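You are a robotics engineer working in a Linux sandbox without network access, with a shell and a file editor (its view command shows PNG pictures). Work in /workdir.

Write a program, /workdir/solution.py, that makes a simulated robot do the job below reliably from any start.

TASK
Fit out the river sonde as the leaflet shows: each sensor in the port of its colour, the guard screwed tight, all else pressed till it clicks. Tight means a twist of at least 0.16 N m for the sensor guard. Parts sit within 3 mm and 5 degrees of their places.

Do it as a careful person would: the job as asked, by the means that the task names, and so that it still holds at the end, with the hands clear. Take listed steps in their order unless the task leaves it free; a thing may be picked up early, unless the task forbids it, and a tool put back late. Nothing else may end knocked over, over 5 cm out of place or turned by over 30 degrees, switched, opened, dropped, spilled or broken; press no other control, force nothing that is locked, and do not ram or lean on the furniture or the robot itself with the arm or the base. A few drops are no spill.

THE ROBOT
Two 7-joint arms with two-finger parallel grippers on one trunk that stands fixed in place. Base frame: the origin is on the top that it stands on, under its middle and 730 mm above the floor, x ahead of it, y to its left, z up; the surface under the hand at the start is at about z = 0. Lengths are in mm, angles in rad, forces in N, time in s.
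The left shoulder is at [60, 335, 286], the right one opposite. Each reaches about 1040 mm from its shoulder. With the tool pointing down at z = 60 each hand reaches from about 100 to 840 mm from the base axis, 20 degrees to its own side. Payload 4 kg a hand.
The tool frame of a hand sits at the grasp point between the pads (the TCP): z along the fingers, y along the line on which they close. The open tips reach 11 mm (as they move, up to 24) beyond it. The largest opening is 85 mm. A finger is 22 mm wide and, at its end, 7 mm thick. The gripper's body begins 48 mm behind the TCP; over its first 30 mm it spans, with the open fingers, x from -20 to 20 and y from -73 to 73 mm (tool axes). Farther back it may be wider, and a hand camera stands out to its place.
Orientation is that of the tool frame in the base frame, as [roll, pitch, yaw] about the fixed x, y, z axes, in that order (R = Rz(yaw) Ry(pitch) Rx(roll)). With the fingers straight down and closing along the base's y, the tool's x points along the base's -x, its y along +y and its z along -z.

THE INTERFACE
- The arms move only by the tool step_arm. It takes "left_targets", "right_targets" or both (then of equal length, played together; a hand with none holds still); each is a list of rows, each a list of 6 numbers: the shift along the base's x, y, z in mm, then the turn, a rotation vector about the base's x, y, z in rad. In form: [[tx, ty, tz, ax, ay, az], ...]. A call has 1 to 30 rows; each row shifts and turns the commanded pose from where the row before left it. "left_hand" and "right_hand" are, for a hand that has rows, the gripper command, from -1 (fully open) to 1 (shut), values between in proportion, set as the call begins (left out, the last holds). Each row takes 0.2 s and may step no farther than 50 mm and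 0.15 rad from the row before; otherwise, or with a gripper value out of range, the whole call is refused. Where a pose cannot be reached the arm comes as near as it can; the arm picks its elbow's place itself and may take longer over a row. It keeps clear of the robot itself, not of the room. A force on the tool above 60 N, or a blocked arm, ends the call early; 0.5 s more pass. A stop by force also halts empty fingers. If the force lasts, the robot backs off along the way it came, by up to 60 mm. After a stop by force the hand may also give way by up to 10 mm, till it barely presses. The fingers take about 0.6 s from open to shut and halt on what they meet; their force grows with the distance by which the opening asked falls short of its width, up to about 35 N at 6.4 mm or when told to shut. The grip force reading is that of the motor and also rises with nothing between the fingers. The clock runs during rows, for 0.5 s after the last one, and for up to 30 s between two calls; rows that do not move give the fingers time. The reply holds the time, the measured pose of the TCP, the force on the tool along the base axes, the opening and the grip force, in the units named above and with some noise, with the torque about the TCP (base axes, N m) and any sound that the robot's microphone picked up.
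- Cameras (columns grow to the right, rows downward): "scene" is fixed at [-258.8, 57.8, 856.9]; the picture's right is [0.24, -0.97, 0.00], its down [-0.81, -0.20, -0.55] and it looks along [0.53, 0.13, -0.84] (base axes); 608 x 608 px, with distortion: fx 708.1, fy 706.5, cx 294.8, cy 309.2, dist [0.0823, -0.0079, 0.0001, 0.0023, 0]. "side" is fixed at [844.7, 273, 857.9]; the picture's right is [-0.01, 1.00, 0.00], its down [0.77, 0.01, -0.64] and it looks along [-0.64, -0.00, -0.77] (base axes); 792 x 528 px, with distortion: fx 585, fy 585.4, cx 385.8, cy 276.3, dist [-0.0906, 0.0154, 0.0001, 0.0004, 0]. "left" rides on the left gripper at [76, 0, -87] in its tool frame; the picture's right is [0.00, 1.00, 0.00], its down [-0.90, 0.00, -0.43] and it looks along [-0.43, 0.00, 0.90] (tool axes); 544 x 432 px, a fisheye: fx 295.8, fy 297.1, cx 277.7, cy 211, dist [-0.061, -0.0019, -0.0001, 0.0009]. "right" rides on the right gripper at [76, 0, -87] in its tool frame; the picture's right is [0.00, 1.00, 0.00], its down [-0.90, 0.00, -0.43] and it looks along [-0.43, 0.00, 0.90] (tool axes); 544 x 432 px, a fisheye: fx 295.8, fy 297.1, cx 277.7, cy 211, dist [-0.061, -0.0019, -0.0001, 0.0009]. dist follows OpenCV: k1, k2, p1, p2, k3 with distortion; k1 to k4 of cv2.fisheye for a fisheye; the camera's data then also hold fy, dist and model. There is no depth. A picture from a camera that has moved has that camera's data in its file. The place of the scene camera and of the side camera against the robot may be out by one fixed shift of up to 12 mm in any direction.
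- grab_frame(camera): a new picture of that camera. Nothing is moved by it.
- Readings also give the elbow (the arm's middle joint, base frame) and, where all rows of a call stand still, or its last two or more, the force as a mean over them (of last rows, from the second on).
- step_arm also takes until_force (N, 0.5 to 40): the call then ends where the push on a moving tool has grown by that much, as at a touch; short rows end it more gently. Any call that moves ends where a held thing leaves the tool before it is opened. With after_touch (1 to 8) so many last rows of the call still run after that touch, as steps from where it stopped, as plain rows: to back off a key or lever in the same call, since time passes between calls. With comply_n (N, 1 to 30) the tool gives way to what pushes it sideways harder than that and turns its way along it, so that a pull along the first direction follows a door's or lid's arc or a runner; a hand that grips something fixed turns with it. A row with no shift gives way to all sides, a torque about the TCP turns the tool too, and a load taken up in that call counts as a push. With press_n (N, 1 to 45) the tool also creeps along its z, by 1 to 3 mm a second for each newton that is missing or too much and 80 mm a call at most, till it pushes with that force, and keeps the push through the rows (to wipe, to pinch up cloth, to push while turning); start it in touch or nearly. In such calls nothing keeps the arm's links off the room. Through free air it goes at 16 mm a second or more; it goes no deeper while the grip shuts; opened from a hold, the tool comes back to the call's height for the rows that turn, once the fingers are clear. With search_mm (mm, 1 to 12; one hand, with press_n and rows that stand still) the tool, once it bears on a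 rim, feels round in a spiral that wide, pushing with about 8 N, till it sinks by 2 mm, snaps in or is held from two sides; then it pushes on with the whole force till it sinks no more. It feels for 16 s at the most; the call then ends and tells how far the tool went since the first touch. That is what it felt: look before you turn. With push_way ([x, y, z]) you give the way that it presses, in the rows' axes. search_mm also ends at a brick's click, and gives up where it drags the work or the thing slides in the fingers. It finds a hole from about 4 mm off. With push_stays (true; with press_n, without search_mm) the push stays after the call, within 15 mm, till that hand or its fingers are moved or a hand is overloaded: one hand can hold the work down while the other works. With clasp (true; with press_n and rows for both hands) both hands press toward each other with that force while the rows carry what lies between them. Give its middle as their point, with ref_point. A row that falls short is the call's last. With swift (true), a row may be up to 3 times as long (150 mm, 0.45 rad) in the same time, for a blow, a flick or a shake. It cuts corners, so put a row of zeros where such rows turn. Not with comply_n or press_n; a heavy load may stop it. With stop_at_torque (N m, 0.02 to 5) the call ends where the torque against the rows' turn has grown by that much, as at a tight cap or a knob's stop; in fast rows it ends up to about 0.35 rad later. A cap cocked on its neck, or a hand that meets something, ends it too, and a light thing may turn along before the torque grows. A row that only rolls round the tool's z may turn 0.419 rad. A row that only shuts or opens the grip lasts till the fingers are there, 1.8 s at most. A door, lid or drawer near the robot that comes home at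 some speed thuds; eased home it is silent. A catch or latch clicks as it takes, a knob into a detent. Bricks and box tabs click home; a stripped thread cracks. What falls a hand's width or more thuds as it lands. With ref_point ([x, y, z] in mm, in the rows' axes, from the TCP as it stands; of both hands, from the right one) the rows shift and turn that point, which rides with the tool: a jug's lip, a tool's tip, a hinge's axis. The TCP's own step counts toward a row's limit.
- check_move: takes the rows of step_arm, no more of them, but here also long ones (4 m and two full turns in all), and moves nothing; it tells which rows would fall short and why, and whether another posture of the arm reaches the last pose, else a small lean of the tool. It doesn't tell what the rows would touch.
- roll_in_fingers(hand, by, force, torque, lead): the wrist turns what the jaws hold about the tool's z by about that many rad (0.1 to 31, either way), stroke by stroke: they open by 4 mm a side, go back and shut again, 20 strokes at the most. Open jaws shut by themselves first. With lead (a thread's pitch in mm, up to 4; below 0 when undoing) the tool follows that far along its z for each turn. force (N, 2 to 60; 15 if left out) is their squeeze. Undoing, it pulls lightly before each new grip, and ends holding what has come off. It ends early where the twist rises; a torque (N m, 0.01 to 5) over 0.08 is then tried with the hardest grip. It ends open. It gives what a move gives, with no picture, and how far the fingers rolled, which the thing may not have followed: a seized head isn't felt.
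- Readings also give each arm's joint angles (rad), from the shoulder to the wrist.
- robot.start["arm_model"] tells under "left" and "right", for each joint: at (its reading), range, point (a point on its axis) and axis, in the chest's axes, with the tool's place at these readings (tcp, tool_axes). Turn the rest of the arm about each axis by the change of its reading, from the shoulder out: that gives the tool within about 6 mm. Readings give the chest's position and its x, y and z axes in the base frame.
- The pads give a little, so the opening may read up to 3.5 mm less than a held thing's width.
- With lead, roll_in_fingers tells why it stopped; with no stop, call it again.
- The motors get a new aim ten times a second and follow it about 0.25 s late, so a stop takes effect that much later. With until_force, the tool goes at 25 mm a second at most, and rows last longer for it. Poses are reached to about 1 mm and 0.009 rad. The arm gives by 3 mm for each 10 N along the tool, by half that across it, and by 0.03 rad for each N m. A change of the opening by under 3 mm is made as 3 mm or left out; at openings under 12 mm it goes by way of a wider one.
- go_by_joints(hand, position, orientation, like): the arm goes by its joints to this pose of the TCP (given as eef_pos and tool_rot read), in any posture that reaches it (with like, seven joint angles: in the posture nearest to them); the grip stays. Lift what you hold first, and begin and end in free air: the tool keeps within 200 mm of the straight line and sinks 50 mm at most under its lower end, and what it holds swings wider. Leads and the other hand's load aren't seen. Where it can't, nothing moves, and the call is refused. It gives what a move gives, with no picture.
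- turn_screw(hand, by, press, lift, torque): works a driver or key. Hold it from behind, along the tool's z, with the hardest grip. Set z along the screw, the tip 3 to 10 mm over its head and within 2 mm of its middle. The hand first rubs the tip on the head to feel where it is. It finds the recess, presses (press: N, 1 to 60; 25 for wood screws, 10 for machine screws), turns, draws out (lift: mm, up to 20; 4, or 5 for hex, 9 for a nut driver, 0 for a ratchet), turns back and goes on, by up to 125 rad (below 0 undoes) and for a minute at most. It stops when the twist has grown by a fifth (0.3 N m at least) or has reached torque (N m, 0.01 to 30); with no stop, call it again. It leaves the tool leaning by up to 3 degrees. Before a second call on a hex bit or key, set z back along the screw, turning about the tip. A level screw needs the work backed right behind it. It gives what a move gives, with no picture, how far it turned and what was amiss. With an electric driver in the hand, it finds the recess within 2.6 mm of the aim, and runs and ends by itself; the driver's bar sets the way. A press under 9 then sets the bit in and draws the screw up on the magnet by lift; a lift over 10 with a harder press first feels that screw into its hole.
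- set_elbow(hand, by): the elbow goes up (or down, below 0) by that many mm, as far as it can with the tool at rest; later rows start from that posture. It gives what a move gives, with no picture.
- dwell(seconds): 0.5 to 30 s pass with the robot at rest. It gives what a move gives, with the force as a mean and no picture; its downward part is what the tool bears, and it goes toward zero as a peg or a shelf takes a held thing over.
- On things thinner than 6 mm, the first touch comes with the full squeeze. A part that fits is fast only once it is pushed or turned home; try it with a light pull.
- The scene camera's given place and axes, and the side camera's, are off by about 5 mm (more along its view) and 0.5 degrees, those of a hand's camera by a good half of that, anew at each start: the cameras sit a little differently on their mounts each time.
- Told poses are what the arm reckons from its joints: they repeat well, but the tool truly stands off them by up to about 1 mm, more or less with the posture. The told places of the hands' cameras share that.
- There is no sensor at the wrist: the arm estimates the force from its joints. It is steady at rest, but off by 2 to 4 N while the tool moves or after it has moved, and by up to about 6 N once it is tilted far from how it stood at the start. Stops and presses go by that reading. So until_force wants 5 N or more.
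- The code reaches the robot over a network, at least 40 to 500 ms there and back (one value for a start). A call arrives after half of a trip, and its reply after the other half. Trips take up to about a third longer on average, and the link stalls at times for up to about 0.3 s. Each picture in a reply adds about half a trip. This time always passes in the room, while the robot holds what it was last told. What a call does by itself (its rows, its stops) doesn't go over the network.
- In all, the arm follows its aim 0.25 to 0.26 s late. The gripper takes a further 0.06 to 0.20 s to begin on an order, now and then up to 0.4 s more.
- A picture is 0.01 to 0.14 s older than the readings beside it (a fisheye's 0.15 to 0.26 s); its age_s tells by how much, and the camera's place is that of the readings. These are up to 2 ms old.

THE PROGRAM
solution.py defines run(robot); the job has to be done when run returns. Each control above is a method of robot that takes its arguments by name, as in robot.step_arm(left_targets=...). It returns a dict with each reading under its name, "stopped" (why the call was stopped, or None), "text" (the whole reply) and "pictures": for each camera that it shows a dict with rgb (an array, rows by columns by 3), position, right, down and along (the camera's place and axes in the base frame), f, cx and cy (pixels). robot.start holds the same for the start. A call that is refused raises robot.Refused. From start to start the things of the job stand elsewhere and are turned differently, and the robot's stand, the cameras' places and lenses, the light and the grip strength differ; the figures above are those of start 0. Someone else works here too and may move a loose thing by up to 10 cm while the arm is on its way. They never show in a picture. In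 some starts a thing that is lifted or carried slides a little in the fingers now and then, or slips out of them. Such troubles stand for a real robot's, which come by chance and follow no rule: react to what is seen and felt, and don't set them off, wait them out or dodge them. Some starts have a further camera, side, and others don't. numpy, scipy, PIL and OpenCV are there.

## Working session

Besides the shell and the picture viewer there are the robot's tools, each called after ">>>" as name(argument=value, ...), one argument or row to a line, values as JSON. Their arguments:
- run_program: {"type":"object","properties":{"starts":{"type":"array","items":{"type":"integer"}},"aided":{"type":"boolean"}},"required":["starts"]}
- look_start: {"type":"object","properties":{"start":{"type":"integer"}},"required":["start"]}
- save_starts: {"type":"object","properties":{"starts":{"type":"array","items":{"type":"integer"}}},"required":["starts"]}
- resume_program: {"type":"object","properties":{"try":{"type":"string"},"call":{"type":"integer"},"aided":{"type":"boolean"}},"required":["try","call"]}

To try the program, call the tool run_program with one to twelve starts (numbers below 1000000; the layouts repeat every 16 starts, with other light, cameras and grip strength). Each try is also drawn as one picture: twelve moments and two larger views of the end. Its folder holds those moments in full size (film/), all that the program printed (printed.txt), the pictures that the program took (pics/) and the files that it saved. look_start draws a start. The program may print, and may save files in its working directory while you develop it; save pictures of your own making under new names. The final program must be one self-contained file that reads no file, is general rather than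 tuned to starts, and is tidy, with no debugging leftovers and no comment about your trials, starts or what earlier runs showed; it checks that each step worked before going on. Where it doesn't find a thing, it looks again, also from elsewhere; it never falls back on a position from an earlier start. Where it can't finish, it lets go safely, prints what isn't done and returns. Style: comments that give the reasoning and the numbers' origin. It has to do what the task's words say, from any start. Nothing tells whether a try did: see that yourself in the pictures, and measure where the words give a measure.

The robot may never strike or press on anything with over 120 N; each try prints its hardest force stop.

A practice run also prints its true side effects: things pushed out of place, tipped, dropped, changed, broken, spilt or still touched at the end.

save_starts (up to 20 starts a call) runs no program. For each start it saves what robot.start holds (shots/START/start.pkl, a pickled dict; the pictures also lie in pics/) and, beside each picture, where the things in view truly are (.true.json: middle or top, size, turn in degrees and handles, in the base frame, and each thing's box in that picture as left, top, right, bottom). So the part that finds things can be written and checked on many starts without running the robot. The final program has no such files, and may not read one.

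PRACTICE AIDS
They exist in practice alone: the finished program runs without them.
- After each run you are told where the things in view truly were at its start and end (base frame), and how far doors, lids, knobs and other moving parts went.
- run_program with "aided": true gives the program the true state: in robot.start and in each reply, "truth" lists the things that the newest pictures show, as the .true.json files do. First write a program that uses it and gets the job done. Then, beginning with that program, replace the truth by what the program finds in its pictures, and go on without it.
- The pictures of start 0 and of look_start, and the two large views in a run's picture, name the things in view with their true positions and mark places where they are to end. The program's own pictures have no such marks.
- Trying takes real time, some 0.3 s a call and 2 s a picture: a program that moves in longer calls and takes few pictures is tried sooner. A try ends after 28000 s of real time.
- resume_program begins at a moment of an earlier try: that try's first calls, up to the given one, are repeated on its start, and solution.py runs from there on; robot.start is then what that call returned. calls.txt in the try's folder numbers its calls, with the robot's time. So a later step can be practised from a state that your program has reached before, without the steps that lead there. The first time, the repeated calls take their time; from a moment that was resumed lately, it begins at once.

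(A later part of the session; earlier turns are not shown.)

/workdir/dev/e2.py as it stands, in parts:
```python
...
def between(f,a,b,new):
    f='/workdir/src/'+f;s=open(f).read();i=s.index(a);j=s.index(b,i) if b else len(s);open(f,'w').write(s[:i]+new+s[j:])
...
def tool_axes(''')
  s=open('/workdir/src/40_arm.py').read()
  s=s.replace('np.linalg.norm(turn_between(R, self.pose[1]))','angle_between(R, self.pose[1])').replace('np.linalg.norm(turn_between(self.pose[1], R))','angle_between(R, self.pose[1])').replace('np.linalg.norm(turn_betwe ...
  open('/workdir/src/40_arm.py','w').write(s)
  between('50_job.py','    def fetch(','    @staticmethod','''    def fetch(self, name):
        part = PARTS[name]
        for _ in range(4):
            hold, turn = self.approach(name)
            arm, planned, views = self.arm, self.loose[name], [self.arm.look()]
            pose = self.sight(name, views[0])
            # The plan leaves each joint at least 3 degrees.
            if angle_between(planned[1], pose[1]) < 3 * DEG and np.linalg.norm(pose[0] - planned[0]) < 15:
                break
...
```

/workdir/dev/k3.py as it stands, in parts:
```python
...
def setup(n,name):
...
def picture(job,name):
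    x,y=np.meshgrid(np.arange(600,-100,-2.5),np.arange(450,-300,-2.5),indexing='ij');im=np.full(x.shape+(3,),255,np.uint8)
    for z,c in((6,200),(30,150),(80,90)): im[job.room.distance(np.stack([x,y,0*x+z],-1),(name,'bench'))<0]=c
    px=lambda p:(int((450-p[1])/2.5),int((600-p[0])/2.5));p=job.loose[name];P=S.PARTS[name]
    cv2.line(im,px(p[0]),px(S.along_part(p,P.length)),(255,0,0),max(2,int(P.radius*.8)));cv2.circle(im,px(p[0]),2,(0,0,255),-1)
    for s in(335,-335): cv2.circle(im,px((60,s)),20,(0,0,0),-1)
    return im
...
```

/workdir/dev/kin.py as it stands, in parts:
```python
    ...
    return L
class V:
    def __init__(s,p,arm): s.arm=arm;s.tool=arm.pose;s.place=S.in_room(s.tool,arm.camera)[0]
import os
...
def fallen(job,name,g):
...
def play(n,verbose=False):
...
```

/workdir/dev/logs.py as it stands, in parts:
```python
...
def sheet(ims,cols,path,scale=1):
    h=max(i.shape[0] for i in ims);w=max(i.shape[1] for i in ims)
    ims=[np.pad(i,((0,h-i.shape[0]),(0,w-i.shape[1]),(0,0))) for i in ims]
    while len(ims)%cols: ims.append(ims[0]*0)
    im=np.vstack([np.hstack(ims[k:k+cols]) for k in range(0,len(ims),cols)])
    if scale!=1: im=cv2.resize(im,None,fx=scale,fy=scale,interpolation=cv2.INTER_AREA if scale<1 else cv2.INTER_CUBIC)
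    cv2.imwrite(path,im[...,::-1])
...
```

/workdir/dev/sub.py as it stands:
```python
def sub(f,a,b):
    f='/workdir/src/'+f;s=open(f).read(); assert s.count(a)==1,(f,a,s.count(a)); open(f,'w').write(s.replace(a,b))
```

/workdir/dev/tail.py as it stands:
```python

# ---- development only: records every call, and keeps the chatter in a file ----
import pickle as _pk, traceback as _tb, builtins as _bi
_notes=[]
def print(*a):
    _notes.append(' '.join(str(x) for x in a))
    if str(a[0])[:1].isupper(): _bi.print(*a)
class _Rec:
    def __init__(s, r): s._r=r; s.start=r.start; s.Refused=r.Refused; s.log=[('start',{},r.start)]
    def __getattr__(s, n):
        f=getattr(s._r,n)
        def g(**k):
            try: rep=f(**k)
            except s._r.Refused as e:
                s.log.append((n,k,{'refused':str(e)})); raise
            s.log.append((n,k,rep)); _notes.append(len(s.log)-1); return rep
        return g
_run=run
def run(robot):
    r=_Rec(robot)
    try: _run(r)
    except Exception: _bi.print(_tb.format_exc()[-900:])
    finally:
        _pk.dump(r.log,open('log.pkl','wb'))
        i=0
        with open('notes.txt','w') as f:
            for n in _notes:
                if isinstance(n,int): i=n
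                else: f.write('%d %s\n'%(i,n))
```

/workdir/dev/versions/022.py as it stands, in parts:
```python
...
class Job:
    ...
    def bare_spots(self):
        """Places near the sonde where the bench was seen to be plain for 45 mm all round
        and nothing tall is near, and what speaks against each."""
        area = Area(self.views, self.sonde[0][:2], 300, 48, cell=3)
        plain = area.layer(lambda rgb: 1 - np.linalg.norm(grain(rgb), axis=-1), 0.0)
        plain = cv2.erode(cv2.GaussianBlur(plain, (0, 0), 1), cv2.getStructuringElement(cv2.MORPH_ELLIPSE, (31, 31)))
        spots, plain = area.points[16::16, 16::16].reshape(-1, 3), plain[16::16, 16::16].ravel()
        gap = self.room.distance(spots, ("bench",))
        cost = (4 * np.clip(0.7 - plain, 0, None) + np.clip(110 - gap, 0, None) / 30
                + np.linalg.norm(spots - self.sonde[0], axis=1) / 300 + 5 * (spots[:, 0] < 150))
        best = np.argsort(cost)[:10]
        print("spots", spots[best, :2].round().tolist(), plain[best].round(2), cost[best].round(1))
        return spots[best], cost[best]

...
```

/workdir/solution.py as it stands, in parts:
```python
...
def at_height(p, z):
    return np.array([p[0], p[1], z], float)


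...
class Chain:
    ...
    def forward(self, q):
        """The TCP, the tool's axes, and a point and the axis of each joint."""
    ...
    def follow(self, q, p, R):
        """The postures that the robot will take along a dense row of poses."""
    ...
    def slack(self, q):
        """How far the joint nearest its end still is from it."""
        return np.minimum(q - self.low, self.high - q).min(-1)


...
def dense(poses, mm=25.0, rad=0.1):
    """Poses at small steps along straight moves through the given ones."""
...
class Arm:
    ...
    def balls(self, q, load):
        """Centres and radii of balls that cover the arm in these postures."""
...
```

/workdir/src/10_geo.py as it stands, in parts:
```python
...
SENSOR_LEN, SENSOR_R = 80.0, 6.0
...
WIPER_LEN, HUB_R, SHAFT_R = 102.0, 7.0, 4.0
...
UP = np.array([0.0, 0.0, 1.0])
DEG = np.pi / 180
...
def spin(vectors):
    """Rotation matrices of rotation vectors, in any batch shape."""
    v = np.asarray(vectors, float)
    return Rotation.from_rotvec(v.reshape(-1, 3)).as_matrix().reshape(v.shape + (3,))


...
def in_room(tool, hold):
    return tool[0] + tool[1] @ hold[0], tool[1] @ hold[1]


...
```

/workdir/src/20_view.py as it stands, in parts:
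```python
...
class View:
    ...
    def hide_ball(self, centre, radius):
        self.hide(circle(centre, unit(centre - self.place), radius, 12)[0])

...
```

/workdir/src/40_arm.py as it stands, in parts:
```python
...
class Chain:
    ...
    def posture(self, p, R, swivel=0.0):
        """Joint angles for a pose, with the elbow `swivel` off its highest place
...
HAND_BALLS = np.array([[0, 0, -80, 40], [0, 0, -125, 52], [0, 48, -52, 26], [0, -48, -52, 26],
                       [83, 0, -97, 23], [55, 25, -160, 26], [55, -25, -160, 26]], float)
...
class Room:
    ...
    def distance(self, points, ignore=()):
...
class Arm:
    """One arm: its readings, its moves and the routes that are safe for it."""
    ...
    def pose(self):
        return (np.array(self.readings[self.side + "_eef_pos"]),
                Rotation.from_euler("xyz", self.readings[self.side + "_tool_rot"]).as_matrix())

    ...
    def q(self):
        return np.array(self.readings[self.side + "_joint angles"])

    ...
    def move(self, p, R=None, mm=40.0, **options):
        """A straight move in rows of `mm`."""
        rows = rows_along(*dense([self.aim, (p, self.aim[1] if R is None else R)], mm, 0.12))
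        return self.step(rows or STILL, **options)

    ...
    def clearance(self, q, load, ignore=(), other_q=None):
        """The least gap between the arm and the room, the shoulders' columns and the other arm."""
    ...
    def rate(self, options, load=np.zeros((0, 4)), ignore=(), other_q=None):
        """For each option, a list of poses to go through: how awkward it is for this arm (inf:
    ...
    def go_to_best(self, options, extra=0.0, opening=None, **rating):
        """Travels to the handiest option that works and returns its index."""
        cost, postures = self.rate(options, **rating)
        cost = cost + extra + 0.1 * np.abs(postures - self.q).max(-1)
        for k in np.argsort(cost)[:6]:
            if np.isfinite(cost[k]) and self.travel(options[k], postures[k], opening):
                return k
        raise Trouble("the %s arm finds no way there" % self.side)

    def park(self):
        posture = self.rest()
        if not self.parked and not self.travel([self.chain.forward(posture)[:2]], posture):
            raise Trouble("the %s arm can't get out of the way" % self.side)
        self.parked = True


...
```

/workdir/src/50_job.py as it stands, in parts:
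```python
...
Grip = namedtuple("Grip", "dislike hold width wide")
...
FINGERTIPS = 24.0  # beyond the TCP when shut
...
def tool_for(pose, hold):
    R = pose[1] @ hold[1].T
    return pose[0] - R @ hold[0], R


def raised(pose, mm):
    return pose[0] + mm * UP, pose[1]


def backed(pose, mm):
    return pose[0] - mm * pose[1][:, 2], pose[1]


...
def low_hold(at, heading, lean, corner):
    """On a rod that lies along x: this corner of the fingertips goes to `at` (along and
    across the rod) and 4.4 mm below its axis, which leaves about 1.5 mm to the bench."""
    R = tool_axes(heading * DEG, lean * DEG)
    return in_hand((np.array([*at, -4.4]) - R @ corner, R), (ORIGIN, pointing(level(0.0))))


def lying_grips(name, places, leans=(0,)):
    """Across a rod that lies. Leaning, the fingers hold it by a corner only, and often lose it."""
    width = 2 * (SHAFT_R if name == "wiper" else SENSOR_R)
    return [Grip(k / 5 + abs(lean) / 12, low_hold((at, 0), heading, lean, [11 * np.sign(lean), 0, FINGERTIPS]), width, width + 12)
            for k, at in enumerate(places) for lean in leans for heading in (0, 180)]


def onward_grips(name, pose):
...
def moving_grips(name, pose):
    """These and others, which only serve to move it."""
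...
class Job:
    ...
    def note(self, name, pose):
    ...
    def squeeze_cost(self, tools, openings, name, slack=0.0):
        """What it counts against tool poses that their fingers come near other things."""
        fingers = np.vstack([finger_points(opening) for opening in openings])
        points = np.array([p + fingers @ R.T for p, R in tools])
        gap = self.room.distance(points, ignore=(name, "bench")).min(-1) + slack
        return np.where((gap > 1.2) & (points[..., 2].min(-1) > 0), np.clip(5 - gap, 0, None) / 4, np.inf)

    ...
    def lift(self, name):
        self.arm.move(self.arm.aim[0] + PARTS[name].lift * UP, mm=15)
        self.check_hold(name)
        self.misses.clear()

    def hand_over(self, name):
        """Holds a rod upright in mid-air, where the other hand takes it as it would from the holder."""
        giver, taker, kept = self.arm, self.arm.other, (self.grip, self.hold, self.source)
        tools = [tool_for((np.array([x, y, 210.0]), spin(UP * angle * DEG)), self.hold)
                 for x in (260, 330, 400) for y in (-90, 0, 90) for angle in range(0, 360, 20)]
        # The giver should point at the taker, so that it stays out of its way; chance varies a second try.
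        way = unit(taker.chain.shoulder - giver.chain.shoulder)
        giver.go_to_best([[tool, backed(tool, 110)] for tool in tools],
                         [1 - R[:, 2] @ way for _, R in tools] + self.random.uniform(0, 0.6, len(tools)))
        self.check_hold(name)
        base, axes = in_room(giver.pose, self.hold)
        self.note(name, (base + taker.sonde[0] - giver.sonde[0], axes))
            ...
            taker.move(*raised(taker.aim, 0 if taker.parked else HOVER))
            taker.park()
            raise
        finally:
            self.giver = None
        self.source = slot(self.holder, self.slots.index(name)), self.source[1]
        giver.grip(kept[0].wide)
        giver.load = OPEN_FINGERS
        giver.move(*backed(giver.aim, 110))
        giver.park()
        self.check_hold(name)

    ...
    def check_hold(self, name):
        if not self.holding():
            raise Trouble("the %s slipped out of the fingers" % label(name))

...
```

```bash
cd /workdir/dev; export OMP_NUM_THREADS=1; cat > k5.py <<'E'
from k3 import *
name=sys.argv[1];ims=[]
for n in map(int,sys.argv[2:]):
    job,F=setup(n,name);job.note(name,fallen(job,name,np.random.default_rng(n)));pose=job.loose[name];ims.append(picture(job,name))
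    st=dict(finger=0,hover=0,rate=0,ok=0);why=[]
    for g in S.moving_grips(name,pose):
        t=S.tool_for(pose,g.hold)
        if not np.isfinite(job.squeeze_cost([t],(g.wide,g.width),name,0)[0]): st['finger']+=1
        elif not np.isfinite(job.squeeze_cost([S.raised(t,80)],[85],name)[0]): st['hover']+=1
        elif not any(np.isfinite(a.rate([[S.raised(t,80),t,S.raised(t,120)]],ignore=(name,))[0][0]) for a in job.arms):
            st['rate']+=1;B=np.c_[t[0]+S.HAND_BALLS[:,:3]@t[1].T];d=job.room.distance(B,(name,))-S.HAND_BALLS[:,3];why.append((int(d.argmin()),int(d.min())))
        else: st['ok']+=1
    print(n,st,why[:12])
sheet(ims,6,'o.png')
E
python3 k5.py yellow 1 5 7 8 9 12 28 41 44 46;python3 k5.py wiper 1 3 5 7 9 11 12 13 14 17 18 19
```

```text
1 {'finger': 36, 'hover': 0, 'rate': 4, 'ok': 0} [(0, -3), (3, 3), (0, -3), (2, 3)]
5 {'finger': 34, 'hover': 0, 'rate': 6, 'ok': 0} [(0, 3), (0, 3), (0, -6), (0, 12), (0, -6), (0, 12)]
7 {'finger': 36, 'hover': 0, 'rate': 4, 'ok': 0} [(0, -16), (0, 0), (0, -16), (0, 0)]
8 {'finger': 14, 'hover': 15, 'rate': 11, 'ok': 0} [(0, -19), (0, -19), (4, -2), (0, -49), (2, 8), (4, -27), (0, -6), (4, 3), (1, -41), (2, 10), (1, -51)]
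9 {'finger': 0, 'hover': 30, 'rate': 10, 'ok': 0} [(4, -47), (4, -46), (4, -48), (4, -46), (4, -26), (1, -9), (1, -3), (1, -15), (4, -1), (1, -38)]
12 {'finger': 36, 'hover': 0, 'rate': 4, 'ok': 0} [(4, -23), (4, -36), (0, -2), (1, 3)]
28 {'finger': 36, 'hover': 0, 'rate': 4, 'ok': 0} [(4, -29), (4, -44), (0, 0), (1, 0)]
41 {'finger': 26, 'hover': 8, 'rate': 6, 'ok': 0} [(0, -52), (0, -45), (4, -29), (0, -52), (0, -45), (4, -26)]
44 {'finger': 36, 'hover': 0, 'rate': 4, 'ok': 0} [(3, 0), (3, -10), (2, 0), (2, -10)]
46 {'finger': 36, 'hover': 0, 'rate': 4, 'ok': 0} [(2, -5), (2, -7), (3, -5), (4, -9)]
1 {'finger': 18, 'hover': 0, 'rate': 0, 'ok': 0} []
3 {'finger': 18, 'hover': 0, 'rate': 0, 'ok': 0} []
5 {'finger': 18, 'hover': 0, 'rate': 0, 'ok': 0} []
7 {'finger': 18, 'hover': 0, 'rate': 0, 'ok': 0} []
9 {'finger': 0, 'hover': 18, 'rate': 0, 'ok': 0} []
11 {'finger': 18, 'hover': 0, 'rate': 0, 'ok': 0} []
12 {'finger': 18, 'hover': 0, 'rate': 0, 'ok': 0} []
13 {'finger': 18, 'hover': 0, 'rate': 0, 'ok': 0} []
14 {'finger': 18, 'hover': 0, 'rate': 0, 'ok': 0} []
17 {'finger': 18, 'hover': 0, 'rate': 0, 'ok': 0} []
18 {'finger': 18, 'hover': 0, 'rate': 0, 'ok': 0} []
19 {'finger': 18, 'hover': 0, 'rate': 0, 'ok': 0} []
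```

View /workdir/dev/o.png

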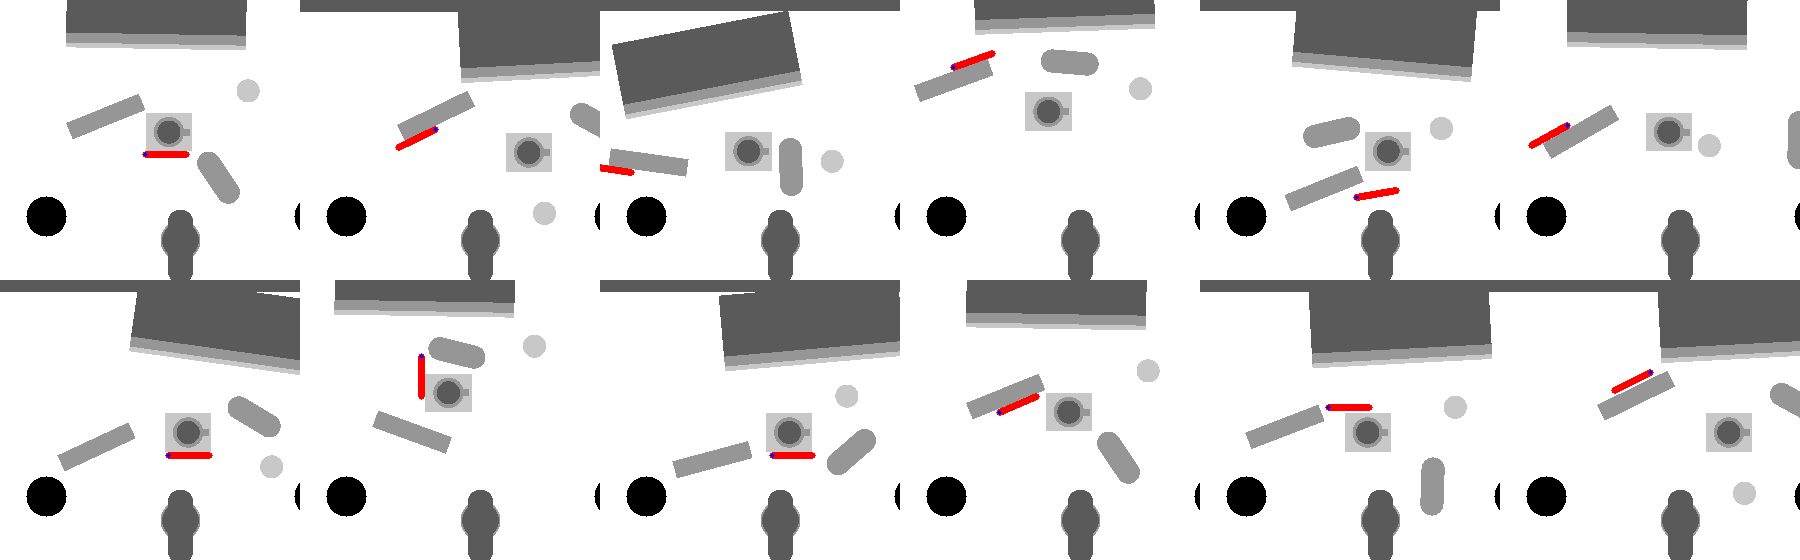

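```bash
cd /workdir/dev; export OMP_NUM_THREADS=1; python3 - <<'E'
s=open('kin.py').read()
s=s.replace("class V:\n","import warnings;warnings.simplefilter('ignore')\nclass V:\n    def hide_ball(s,*a): pass\n")
open('kin.py','w').write(s)
E
cat > k6.py <<'E'
import kin,sys,numpy as np
from kin import S
tr=S.Arm.travel
def travel(s,poses,posture,opening=None):
    q0=s.q.copy();r=tr(s,poses,posture,opening)
    if not r:
        even=np.linspace(s.q,posture,12)
        print('  FAIL',s.side,'p',s.pose[0].round(),'z',s.pose[1][:,2].round(2),'x',s.pose[1][:,0].round(2),'q',s.q.round(2),'->',poses[0][0].round(),posture.round(2),'\n    clear',s.clearance(even,s.load).round(),'other',s.other.pose[0].round(),s.other.q.round(2))
    return r
S.Arm.travel=travel
for n in sys.argv[1:]: print(kin.play(int(n))[2][:150])
E
WALL=0 FALL=yellow,green,wiper python3 k6.py 6 2>&1 | head -30;WALL=0 FALL=yellow,green,wiper python3 k6.py 5 2>&1 | head -12; WALL=0 FALL=yellow,green timeout 100 python3 -u k6.py 2 2>&1 | head -12
```

```text
  FAIL right p [278.  44. 234.] z [ 0.94 -0.34  0.  ] x [ 0.  0. -1.] q [ 1.64  0.99 -0.12  1.71  1.16  1.86  0.36] -> [ 269. -185.  807.] [ 0.6  -0.25  0.    0.6   0.    1.85  0.36] 
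    clear [ 43.  49.  -5. -31. -60. -69. -67. -81.   9.  53.  27. -20.] other [407.  -2. 291.] [ 0.52  0.46 -0.39  1.35  0.17  1.36 -0.56]
  FAIL right p [278.  44. 266.] z [ 0.94 -0.34  0.  ] x [ 0.  0. -1.] q [ 1.63  0.93 -0.13  1.72  1.17  1.89  0.41] -> [ 269. -185.  807.] [ 0.6  -0.25  0.    0.6   0.    1.85  0.41] 
    clear [ 45.   4. -25. -39. -64. -72. -54. -56.  -3.  50.  24. -20.] other [400.  -0. 319.] [ 0.24  0.55 -0.95  1.3   0.44  1.51  1.55]
6 ok  ye:lr re:l bl:l gr:rll wi:rll gu:l si:r t=594 jumps=2 cpu=20 ["the right arm can't get out of the way", "the right arm can't get out of the way"
  FAIL right p [110. 135. 145.] z [ 0.  0. -1.] x [0.92 0.39 0.  ] q [ 1.46  0.54  0.    1.68 -0.    0.92 -1.06] -> [263.  71. 234.] [ 0.35  0.91  0.    2.42 -1.75  1.61 -2.95] 
    clear [ 68.  33.  -2. -34. -39. -19. -13.  -4.  41.  68.  68.  68.] other [314. 329. 807.] [ 0.29 -0.25  0.01  0.6   0.24  1.86 -0.5 ]
  FAIL right p [325. -22. 234.] z [-0.5   0.87  0.  ] x [0. 0. 1.] q [ 0.09  0.93  0.    1.94 -1.15  1.68  2.9 ] -> [ 314. -329.  807.] [ 0.   -0.25  0.    0.6   0.    1.85  2.4 ] 
    clear [ 48.  10. -17. -30. -26.  -5.  35.  68.  68.  68.  68.  68.] other [259.  94. 291.] [ 0.36  0.05 -0.53  1.87  0.03  1.23 -2.73]
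  FAIL right p [352. -38. 234.] z [-0.17  0.98 -0.  ] x [ 0.  0. -1.] q [-0.04  0.9   0.    2.19 -1.36  1.58 -0.05] -> [ 314. -329.  807.] [ 0.   -0.25  0.    0.6   0.    1.85  0.02] 
    clear [63. 63. 35.  9. -0.  9. 16. 26. 53. 68. 68. 68.] other [329.  97. 291.] [ 0.34  0.16 -0.44  1.75  0.07  1.24 -2.54]
  FAIL right p [325. -22. 274.] z [-0.5   0.87  0.  ] x [ 0. -0.  1.] q [ 0.09  0.83  0.    1.95 -1.16  1.72  2.82] -> [ 314. -329.  807.] [ 0.   -0.25  0.    0.6   0.    1.85  2.4 ] 
    clear [ 48.  15.  -7. -16.  -9.  14.  54.  68.  68.  68.  68.  68.] other [260.  90. 319.] [-0.01  0.07 -0.93  1.78  0.06  1.32  0.85]
5 ok  ye:rlFAIL([125.0, 141.0], 23) re:r bl:r gr:rlFAIL([294.0, -101.0], -45) wi:rlFAIL([111.0, 239.0], -92) gu:r si:l t=598 jumps=8 cpu=13 ["the righ
  FAIL right p [344. 294. 145.] z [ 0. -0. -1.] x [ 0.5   0.87 -0.  ] q [ 1.14  1.09 -0.    0.57  0.    1.48 -0.09] -> [263.  71. 234.] [ 0.35  0.91  0.    2.42 -1.75  1.61 -2.96] 
    clear [ 68.  47.   8.  -7. -15.  -3.  -1.   1. -16.   5.  32.  54.] other [314. 329. 807.] [-0.37 -0.25 -0.01  0.6  -0.31  1.87 -1.81]
  FAIL right p [344. 294. 145.] z [ 0. -0. -1.] x [ 0.5   0.87 -0.  ] q [ 1.14  1.09 -0.    0.57  0.    1.48 -0.09] -> [397. -19. 234.] [ 0.02  0.91  0.    2.39 -1.76  1.6  -2.99] 
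    clear [ 68.  47.   1.  -3.  -4. -32. -43. -33. -11.  22.  64.  39.] other [314. 329. 807.] [-0.37 -0.25 -0.01  0.6  -0.31  1.87 -1.81]
  FAIL right p [344. 294. 145.] z [ 0. -0. -1.] x [ 0.5   0.87 -0.  ] q [ 1.14  1.09 -0.    0.57  0.    1.48 -0.09] -> [270. -17. 234.] [-0.26  1.01 -0.53  2.11 -1.02  1.23  2.84] 
    clear [ 68.  30.  -8. -15. -20. -33. -41. -58. -48. -27.   3.  38.] other [314. 329. 807.] [-0.37 -0.25 -0.01  0.6  -0.31  1.87 -1.81]
  FAIL right p [344. 294. 145.] z [ 0. -0. -1.] x [ 0.5   0.87 -0.  ] q [ 1.14  1.09 -0.    0.57  0.    1.48 -0.09] -> [397.  71. 234.] [-0.07  1.01 -0.53  2.33 -2.06  1.22 -2.84] 
    clear [ 68.  56.  24.   8.  -5. -20. -22. -13.   6.  34.  59.  35.] other [314. 329. 807.] [-0.37 -0.25 -0.01  0.6  -0.31  1.87 -1.81]
  FAIL right p [344. 294. 145.] z [ 0. -0. -1.] x [ 0.5   0.87 -0.  ] q [ 1.14  1.09 -0.    0.57  0.    1.48 -0.09] -> [382.   7. 234.] [ 1.5   0.95  0.    1.86  1.31  1.66 -2.82] 
    clear [68. 56. 36. 16. 12. 21. 30. 42. 32. 28. 29. 34.] other [314. 329. 807.] [-0.37 -0.25 -0.01  0.6  -0.31  1.87 -1.81]
  FAIL right p [344. 294. 145.] z [ 0. -0. -1.] x [ 0.5   0.87 -0.  ] q [ 1.14  1.09 -0.    0.57  0.    1.48 -0.09] -> [382.  97. 234.] [ 1.51  1.04  0.    1.53  1.33  1.73 -2.59] 
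    clear [68. 54. 45. 17.  9. 11. 18. 29. 22. 18. 22. 35.] other [314. 329. 807.] [-0.37 -0.25 -0.01  0.6  -0.31  1.87 -1.81]
```

```bash
cd /workdir/dev; export OMP_NUM_THREADS=1; python3 - <<'E'
from sub import sub
from e2 import between
sub('50_job.py','''    """Across a rod that lies. Leaning, the fingers hold it by a corner only, and often lose it."""
    width = 2 * (SHAFT_R if name == "wiper" else SENSOR_R)
    return [Grip(k / 5 + abs(lean) / 12, low_hold(name, along, 0, heading, lean, [11 * np.sign(lean), 0, FINGERTIPS]),
                 width, width + 12) for k, along in enumerate(places) for lean in leans for heading in (0, 180)]''','''    """Across a rod that lies. Leaning, the fingers hold it by a corner only, and often lose
    it. With the camera toward its top, the wrist ends near its stop when the rod is raised."""
    width = 2 * (SHAFT_R if name == "wiper" else SENSOR_R)
    return [Grip(k / 5 + abs(lean) / 12 + heading / 200,
                 low_hold(name, along, 0, heading, lean, [11 * np.sign(lean), 0, FINGERTIPS]), width, width + 12)
            for k, along in enumerate(places) for lean in leans for heading in (0, 180)]''')
between('50_job.py','        tools = [tool_for((np.array([x, y, 210.0])','        self.check_hold(name)\n        base, axes = in_room(giver','''        side = np.sign(taker.chain.shoulder[1])
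        tools = [tool_for((np.array([x, y, z]), spin(UP * angle * DEG)), self.hold)
                 for x in (270, 350, 430) for y in (-90, 0, 90) for z in (210, 300) for angle in range(0, 360, 20)]
        # The giver should point at the taker, so that it stays out of its way; chance varies a second try.
        giver.go_to_best([[tool, backed(tool, 90)] for tool in tools],
                         [1 - side * R[1, 2] + p[2] / 200 for p, R in tools] + self.random.uniform(0, 0.6, len(tools)))
''')
sub('50_job.py','''        giver.move(*backed(giver.aim, 110))
        giver.park()''','''        giver.move(*backed(giver.aim, 90))
        # The giver's way back sweeps upward, so the taker makes room first.
        taker.go_to_best([[(np.array([x, side * 260, 385]), tool_axes(heading * DEG))]
                          for x in (300, 400) for heading in range(0, 360, 30)], other_q=giver.q)
        giver.park()''')
sub('40_arm.py','np.argsort(cost)[:6]','np.argsort(cost)[:10]')
E
./build.sh dev/tail.py; time WALL=0 FALL=yellow,green,wiper timeout 550 python3 kin.py 0:16 | cut -c1-260
```

```text
0 ok  ye:rArl re:l bl:l gr:rArl wi:rl gu:l si:r t=606 jumps=2 cpu=23 
1 ok  ye:rErl re:r bl:r gr:lr wi:rl gu:l si:l t=525 jumps=2 cpu=22 
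2 ok  ye:rl re:r bl:r gr:rErl wi:rArArArlr gu:l si:l t=691 jumps=6 cpu=43 ["the right arm can't get out of the way"]
3 ok  ye:lElrFAIL([176.0, -343.0], -95) re:l bl:l gr:lAlrr wi:rll gu:l si:l t=697 jumps=5 cpu=31 ["the left arm can't get out of the way", 'the right arm finds no way there', 'the right arm finds no way there', 'the right arm finds no way there', 'neither arm 
4 ok  ye:rl re:r bl:r gr:lr wi:rAlr gu:l si:l t=596 jumps=3 cpu=18 
5 ok  ye:rlFAIL([125.0, 141.0], 23) re:r bl:r gr:rlFAIL([294.0, -101.0], -45) wi:rl gu:r si:l t=618 jumps=3 cpu=14 ["the right arm can't get out of the way", 'the left arm finds no way there', 'the left arm finds no way there', 'the left arm finds no way there
6 ok  ye:lrFAIL([379.0, 308.0], 135) re:l bl:l gr:rl wi:rrl gu:l si:r t=598 jumps=2 cpu=21 ['the right arm finds no way there', 'the right arm finds no way there', 'the right arm finds no way there', 'the right arm finds no way there', 'the right arm finds no 
7 ok  ye:rl re:l bl:l gr:lr wi:rrl gu:l si:l t=554 jumps=3 cpu=16 ['neither arm can take the wiper']
8 FAIL the guard could not be fitted  ye:lAlr re:r bl:r gr:lrr wi:lr gu: t=490 jumps=2 cpu=237 ['the right arm finds no way there', 'neither arm can take the guard', 'the guard is nowhere to be seen', 'the guard is nowhere to be seen', 'the guard is nowhere to
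9 ok  ye:lAlrl re:r bl:r gr:lrr wi:FAIL([184.0, 132.0], -55) gu:r si:l t=925 jumps=4 cpu=51 ["the left arm can't get out of the way", "the left arm can't get out of the way", 'neither arm can take the green sensor', 'neither arm can take the wiper', 'neither a
10 ok  ye:rElr re:r bl:r gr:rl wi:lr gu:r si:l t=615 jumps=3 cpu=19 
11 ok  ye:rl re:r bl:r gr:lr wi:rl gu:l si:l t=555 jumps=4 cpu=16 
12 ok  ye:lAlrr re:r bl:r gr:rErl wi:FAIL([103.0, 22.0], -64) gu:l si:l t=871 jumps=4 cpu=54 ["the left arm can't get out of the way", 'neither arm can take the yellow sensor', 'neither arm can take the wiper', 'neither arm can take the wiper', 'neither arm ca
13 ok  ye:rl re:r bl:r gr:rl wi:lAlr gu:r si:r t=554 jumps=3 cpu=24 
14 ok  ye:rl re:r bl:r gr:rErlFAIL([286.0, -24.0], -86) wi:rl gu:l si:l t=579 jumps=4 cpu=22 ["the right arm can't get out of the way", 'the left arm finds no way there', 'the left arm finds no way there', 'the left arm finds no way there']
15 ok  ye:lElr re:r bl:r gr:rl wi:lr gu:r si:l t=560 jumps=6 cpu=26 
real	5m31.854s
user	10m30.757s
sys	0m2.241s
```

```bash
cd /workdir/dev; export OMP_NUM_THREADS=1; (for n in 5 3 14; do echo "== $n"; WALL=0 FALL=yellow,green timeout 60 python3 -u k6.py $n 2>&1 | head -6; done > /tmp/a.txt &  for n in 6 9 12; do echo "== $n"; WALL=0 FALL=yellow timeout 60 python3 -u k6.py $n 2>&1 | head -6; done > /tmp/b.txt; wait); cat /tmp/a.txt /tmp/b.txt
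```

```text
== 5
  FAIL right p [369. -18. 234.] z [-0.17  0.98 -0.  ] x [ 0. -0. -1.] q [ 0.02  0.9   0.    2.14 -1.41  1.59 -0.1 ] -> [ 314. -329.  807.] [ 0.   -0.25  0.    0.6   0.    1.85 -0.18] 
    clear [45. 46. 23.  0. -6.  6. 16. 26. 53. 68. 68. 68.] other [300. 260. 385.] [ 0.36 -0.16  0.06  1.75  0.01  1.55  0.75]
  FAIL right p [ 369. -108.  234.] z [-0.17  0.98 -0.  ] x [ 0.  0. -1.] q [-0.13  0.91  0.13  2.11 -1.2   1.72 -0.08] -> [ 314. -329.  807.] [ 0.   -0.25  0.    0.6   0.    1.85 -0.08] 
    clear [51. 51. 23.  1. -5.  7. 14. 24. 53. 68. 68. 68.] other [400. 260. 385.] [ 0.15  0.08 -0.06  1.53  0.    1.54  0.84]
5 ok  ye:rlFAIL([125.0, 141.0], 23) re:r bl:r gr:rlFAIL([294.0, -101.0], -45) wi:r gu:r si:l t=538 jumps=3 cpu=13 ["the right arm can't get out of the
== 3
  FAIL left p [ 183. -344.  134.] z [ 0. -0. -1.] x [ 1.   -0.08  0.  ] q [ 1.34  1.1  -0.17  0.59  0.15  1.46 -1.36] -> [451. 209. 134.] [ 0.3   0.46 -0.    1.89  0.    0.8  -1.34] 
    clear [ 22.  61.  63.  64.  27.  -4. -28. -44. -42. -14.  23.  43.] other [ 314. -329.  807.] [ 0.2  -0.25  0.    0.6   0.16  1.86  0.51]
  FAIL left p [ 183. -344.  134.] z [ 0. -0. -1.] x [ 1.   -0.08  0.  ] q [ 1.34  1.1  -0.17  0.59  0.15  1.46 -1.36] -> [448. 210. 134.] [ 0.3   0.45 -0.    1.9   0.    0.79 -1.87] 
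    clear [ 22.  61.  63.  64.  32.   4. -16. -36. -51.  -5.  32.  48.] other [ 314. -329.  807.] [ 0.2  -0.25  0.    0.6   0.16  1.86  0.51]
  FAIL left p [ 183. -344.  134.] z [ 0. -0. -1.] x [ 1.   -0.08  0.  ] q [ 1.34  1.1  -0.17  0.59  0.15  1.46 -1.36] -> [444. 209. 134.] [ 0.3   0.44  0.    1.91  0.    0.79 -2.4 ] 
    clear [ 22.  61.  63.  64.  40.  13. -18. -41. -45.  -5.  36.  58.] other [ 314. -329.  807.] [ 0.2  -0.25  0.    0.6   0.16  1.86  0.51]
== 14
  FAIL right p [304. 270. 145.] z [-0.  0. -1.] x [-0.  1.  0.] q [ 1.18  0.95  0.    0.86 -0.    1.33  0.39] -> [ 353. -109.  234.] [-0.24  0.9   0.    2.16 -1.16  1.61 -0.08] 
    clear [ 68.  33.  16.  -9. -26. -29. -23. -40. -32.  -7.  28.  53.] other [314. 329. 807.] [-0.32 -0.25 -0.01  0.6  -0.27  1.86  1.62]
  FAIL right p [ 369. -108.  234.] z [-0.17  0.98 -0.  ] x [ 0.  0. -1.] q [-0.09  0.91  0.19  2.11 -1.21  1.76 -0.07] -> [ 314. -329.  807.] [ 0.   -0.25  0.    0.6   0.    1.85 -0.07] 
    clear [39. 27. 20. -3. -9.  4. 14. 23. 52. 68. 68. 68.] other [400. 260. 385.] [-0.16  0.1  -0.4   1.52  0.04  1.54  0.8 ]
14 ok  ye:rl re:r bl:r gr:rErlFAIL([286.0, -24.0], -86) wi:r gu:l si:l t=534 jumps=4 cpu=20 ["the right arm can't get out of the way", 'the left arm f
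== 6
6 ok  ye:lrFAIL([379.0, 308.0], 135) re:l bl:l gr:l wi:l gu:l si:r t=437 jumps=2 cpu=15 ['the right arm finds no way there', 'the right arm finds no w
== 9
  FAIL left p [369. 108. 234.] z [-0.17 -0.98 -0.  ] x [ 0.  0. -1.] q [-0.05  0.92  0.24  2.11 -1.21  1.8  -0.05] -> [314. 329. 807.] [ 0.   -0.25  0.    0.6   0.    1.85 -0.05] 
    clear [66. 55. 23. -0. -7.  6. 19. 28. 56. 68. 68. 68.] other [ 400. -260.  385.] [ 0.01  0.09 -0.21  1.52  0.02  1.54  0.3 ]
  FAIL left p [369. 108. 234.] z [-0.17 -0.98 -0.  ] x [ 0.  0. -1.] q [-0.05  0.92  0.24  2.11 -1.21  1.8  -0.05] -> [314. 329. 807.] [ 0.   -0.25  0.    0.6   0.    1.85 -0.05] 
    clear [64. 55. 23. -0. -7.  6. 19. 28. 56. 68. 68. 68.] other [145. 104. 158.] [ 1.    0.55 -0.56  1.74  0.35  0.96 -0.3 ]
9 ok  ye:lAlrl re:r bl:r gr:r wi:r gu:r si:l t=500 jumps=2 cpu=21 ["the left arm can't get out of the way"]
== 12
  FAIL left p [369. 108. 234.] z [-0.17 -0.98 -0.  ] x [ 0.  0. -1.] q [-0.23  0.9   0.    2.11 -1.17  1.62 -0.12] -> [314. 329. 807.] [ 0.   -0.25  0.    0.6   0.    1.85 -0.28] 
    clear [68. 56. 21. -1. -7.  5.  6. 17. 47. 68. 68. 68.] other [ 400. -260.  385.] [-0.06  0.09 -0.29  1.52  0.03  1.54  0.82]
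  FAIL left p [369. 108. 234.] z [-0.17 -0.98 -0.  ] x [ 0.  0. -1.] q [-0.23  0.9   0.    2.11 -1.17  1.62 -0.12] -> [314. 329. 807.] [ 0.   -0.25  0.    0.6   0.    1.85 -0.12] 
    clear [ 9. 27. 21. -1. -7.  5.  4. 16. 47. 68. 68. 68.] other [201. 174. 158.] [ 1.02  0.7  -0.49  1.44  0.34  1.09 -0.17]
  FAIL right p [201. 174. 158.] z [ 0. -0. -1.] x [ 0.17  0.98 -0.  ] q [ 1.3   0.64  0.    1.45 -0.    1.05  0.1 ] -> [ 314. -329.  806.] [ 0.   -0.25  0.    0.6   0.    1.85 -0.17] 
    clear [  9. -45.   2.  60.  68.  58.  48.  57.  68.  68.  68.  68.] other [369. 108. 234.] [-0.23  0.9   0.    2.11 -1.17  1.62 -0.12]
```

```bash
cd /workdir/dev; export OMP_NUM_THREADS=1; cat > k6.py <<'E'
import kin,sys,numpy as np,traceback
from kin import S
from solution import *
tr=S.Arm.travel
def why(self,goal,posture):
    even = np.linspace(self.q, posture, int(np.abs(posture - self.q).max() / 0.15) + 2)
    p, R, _, _ = self.chain.forward(even);R[0], R[-1] = self.aim[1], goal[1];p[0]=self.aim[0];p[-1]=goal[0]
    for floor in (0,260,340,430):
        path = dense([self.aim] + [(at_height(a, max(a[2], floor)), b) for a, b in zip(p, R)] + [goal])
        qs = self.chain.follow(self.q, *path)
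        if qs is None: print('    ',floor,'nofollow');continue
        gap=self.clearance(qs,self.load);k=gap.argmin();c,r=self.balls(qs[k],self.load);d=self.room.distance(c)-r
        print('    ',floor,'slack',self.chain.slack(qs).min().round(2),qs[self.chain.slack(qs).argmin()].round(1),'gap',gap.min().round(),'room',d.min().round(),'ball',d.argmin(),c[d.argmin()].round())
def travel(s,poses,posture,opening=None):
    r=tr(s,poses,posture,opening)
    if not r:
        print('  FAIL',s.side,'p',s.pose[0].round(),'z',s.pose[1][:,2].round(2),'q',s.q.round(2),'->',poses[0][0].round(),posture.round(2),'other',s.other.pose[0].round());why(s,poses[0],posture)
    return r
S.Arm.travel=travel
gb=S.Arm.go_to_best
def go(s,*a,**k):
    try: return gb(s,*a,**k)
    except S.Trouble: print('  NOWAY',[f.name for f in traceback.extract_stack()[-4:-1]],a[0][0][0][0]);raise
S.Arm.go_to_best=go
for n in sys.argv[1:]: print(kin.play(int(n))[2][:150])
E
(for n in 5 3; do echo "== $n"; WALL=0 FALL=yellow,green timeout 60 python3 -u k6.py $n 2>&1 | head -10; done > /tmp/a.txt &  for n in 6 9; do echo "== $n"; WALL=0 FALL=yellow timeout 60 python3 -u k6.py $n 2>&1 | head -5; done > /tmp/b.txt; wait); cat /tmp/a.txt /tmp/b.txt
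```

```text
== 5
== 3
== 6
== 9
```

```bash
cd /workdir/dev; export OMP_NUM_THREADS=1; (for n in 5 3; do echo "== $n"; WALL=0 FALL=yellow,green timeout 200 python3 -u k6.py $n > /tmp/k$n.txt 2>&1; head -10 /tmp/k$n.txt; done > /tmp/a.txt &  for n in 6 9; do echo "== $n"; WALL=0 FALL=yellow timeout 200 python3 -u k6.py $n > /tmp/k$n.txt 2>&1; head -5 /tmp/k$n.txt; done > /tmp/b.txt; wait); cat /tmp/a.txt /tmp/b.txt; ps aux | grep -c 'kin.py\|k6.py'; uptime
```

```text
== 5
== 3
== 6
== 9
1
 16:11:33 up  9:27,  0 users,  load average: 1.74, 1.45, 0.98
```

```bash
cd /workdir/dev; export OMP_NUM_THREADS=1; sed -i 's/^from solution import \*/from solution import *\nfrom builtins import print/' k6.py; (for n in 5 3; do echo "== $n"; WALL=0 FALL=yellow,green timeout 200 python3 -u k6.py $n 2>&1| head -10; done > /tmp/a.txt &  for n in 6 9; do echo "== $n"; WALL=0 FALL=yellow timeout 200 python3 -u k6.py $n 2>&1| head -5; done > /tmp/b.txt; wait); cat /tmp/a.txt /tmp/b.txt
```

```text
== 5
  FAIL right p [369. -18. 234.] z [-0.17  0.98 -0.  ] q [ 0.02  0.9   0.    2.14 -1.41  1.59 -0.1 ] -> [ 314. -329.  807.] [ 0.   -0.25  0.    0.6   0.    1.85 -0.18] other [300. 260. 385.]
     0 slack 0.19 [ 0.1 -0.2  0.   0.6  0.1  1.9 -0.2] gap -6.0 room -6.0 ball 8 [ 533. -324.  510.]
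     260 slack 0.19 [ 0.1 -0.2  0.   0.6  0.1  1.9 -0.2] gap -6.0 room -6.0 ball 8 [ 533. -324.  510.]
     340 slack 0.19 [ 0.  -0.2  0.   0.6  0.   1.9 -0.2] gap -6.0 room -6.0 ball 8 [ 533. -324.  510.]
     430 slack 0.19 [ 0.  -0.2  0.   0.6  0.   1.9 -0.2] gap -6.0 room -6.0 ball 8 [ 533. -324.  582.]
  NOWAY ['attempt', 'back_off', 'set_down'] [189.43 290.39 208.  ]
  NOWAY ['attempt', 'back_off', 'set_down'] [189.43 290.39 208.  ]
  NOWAY ['attempt', 'back_off', 'set_down'] [189.43 290.39 208.  ]
  NOWAY ['attempt', 'back_off', 'set_down'] [189.43 290.39 208.  ]
  NOWAY ['attempt', 'back_off', 'set_down'] [189.43 290.39 208.  ]
== 3
  FAIL left p [ 183. -344.  134.] z [ 0. -0. -1.] q [ 1.34  1.1  -0.17  0.59  0.15  1.46 -1.36] -> [451. 209. 134.] [ 0.3   0.46 -0.    1.89  0.    0.8  -1.34] other [ 314. -329.  807.]
     0 slack 0.56 [ 1.3  1.1 -0.2  0.6  0.2  1.5 -1.4] gap -43.0 room -43.0 ball 15 [534.  28. 238.]
     260 slack -0.03 [ 1.4  1.2 -0.2  0.   0.2  2.  -1.3] gap 7.0 room 7.0 ball 31 [496.  67. 252.]
     340 nofollow
     430 nofollow
  FAIL left p [ 183. -344.  134.] z [ 0. -0. -1.] q [ 1.34  1.1  -0.17  0.59  0.15  1.46 -1.36] -> [448. 210. 134.] [ 0.3   0.45 -0.    1.9   0.    0.79 -1.87] other [ 314. -329.  807.]
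     0 slack 0.56 [ 1.3  1.1 -0.2  0.6  0.2  1.5 -1.4] gap -51.0 room -51.0 ball 13 [516.  28. 192.]
     260 nofollow
     340 nofollow
     430 nofollow
== 6
  NOWAY ['attempt', 'advance', 'hand_over'] [ 300. -260.  385.]
  NOWAY ['attempt', 'back_off', 'set_down'] [452.18 168.37 208.  ]
  NOWAY ['attempt', 'back_off', 'set_down'] [452.18 168.37 208.  ]
  NOWAY ['attempt', 'back_off', 'set_down'] [452.18 168.37 208.  ]
  NOWAY ['attempt', 'back_off', 'set_down'] [452.18 168.37 208.  ]
== 9
  FAIL left p [369. 108. 234.] z [-0.17 -0.98 -0.  ] q [-0.05  0.92  0.24  2.11 -1.21  1.8  -0.05] -> [314. 329. 807.] [ 0.   -0.25  0.    0.6   0.    1.85 -0.05] other [ 400. -260.  385.]
     0 slack 0.19 [ 0.2 -0.2  0.   0.6  0.2  1.9 -0.1] gap -7.0 room -7.0 ball 8 [534. 393. 512.]
     260 slack 0.19 [ 0.2 -0.2  0.   0.6  0.2  1.9 -0.1] gap -7.0 room -7.0 ball 8 [534. 393. 512.]
     340 slack 0.14 [-0.   0.6  0.2  1.8 -1.   1.9 -0.2] gap -7.0 room -7.0 ball 8 [534. 393. 512.]
     430 slack 0.01 [ 0.   0.4  0.2  1.5 -1.   2.  -0.3] gap -7.0 room -7.0 ball 8 [534. 393. 601.]
```

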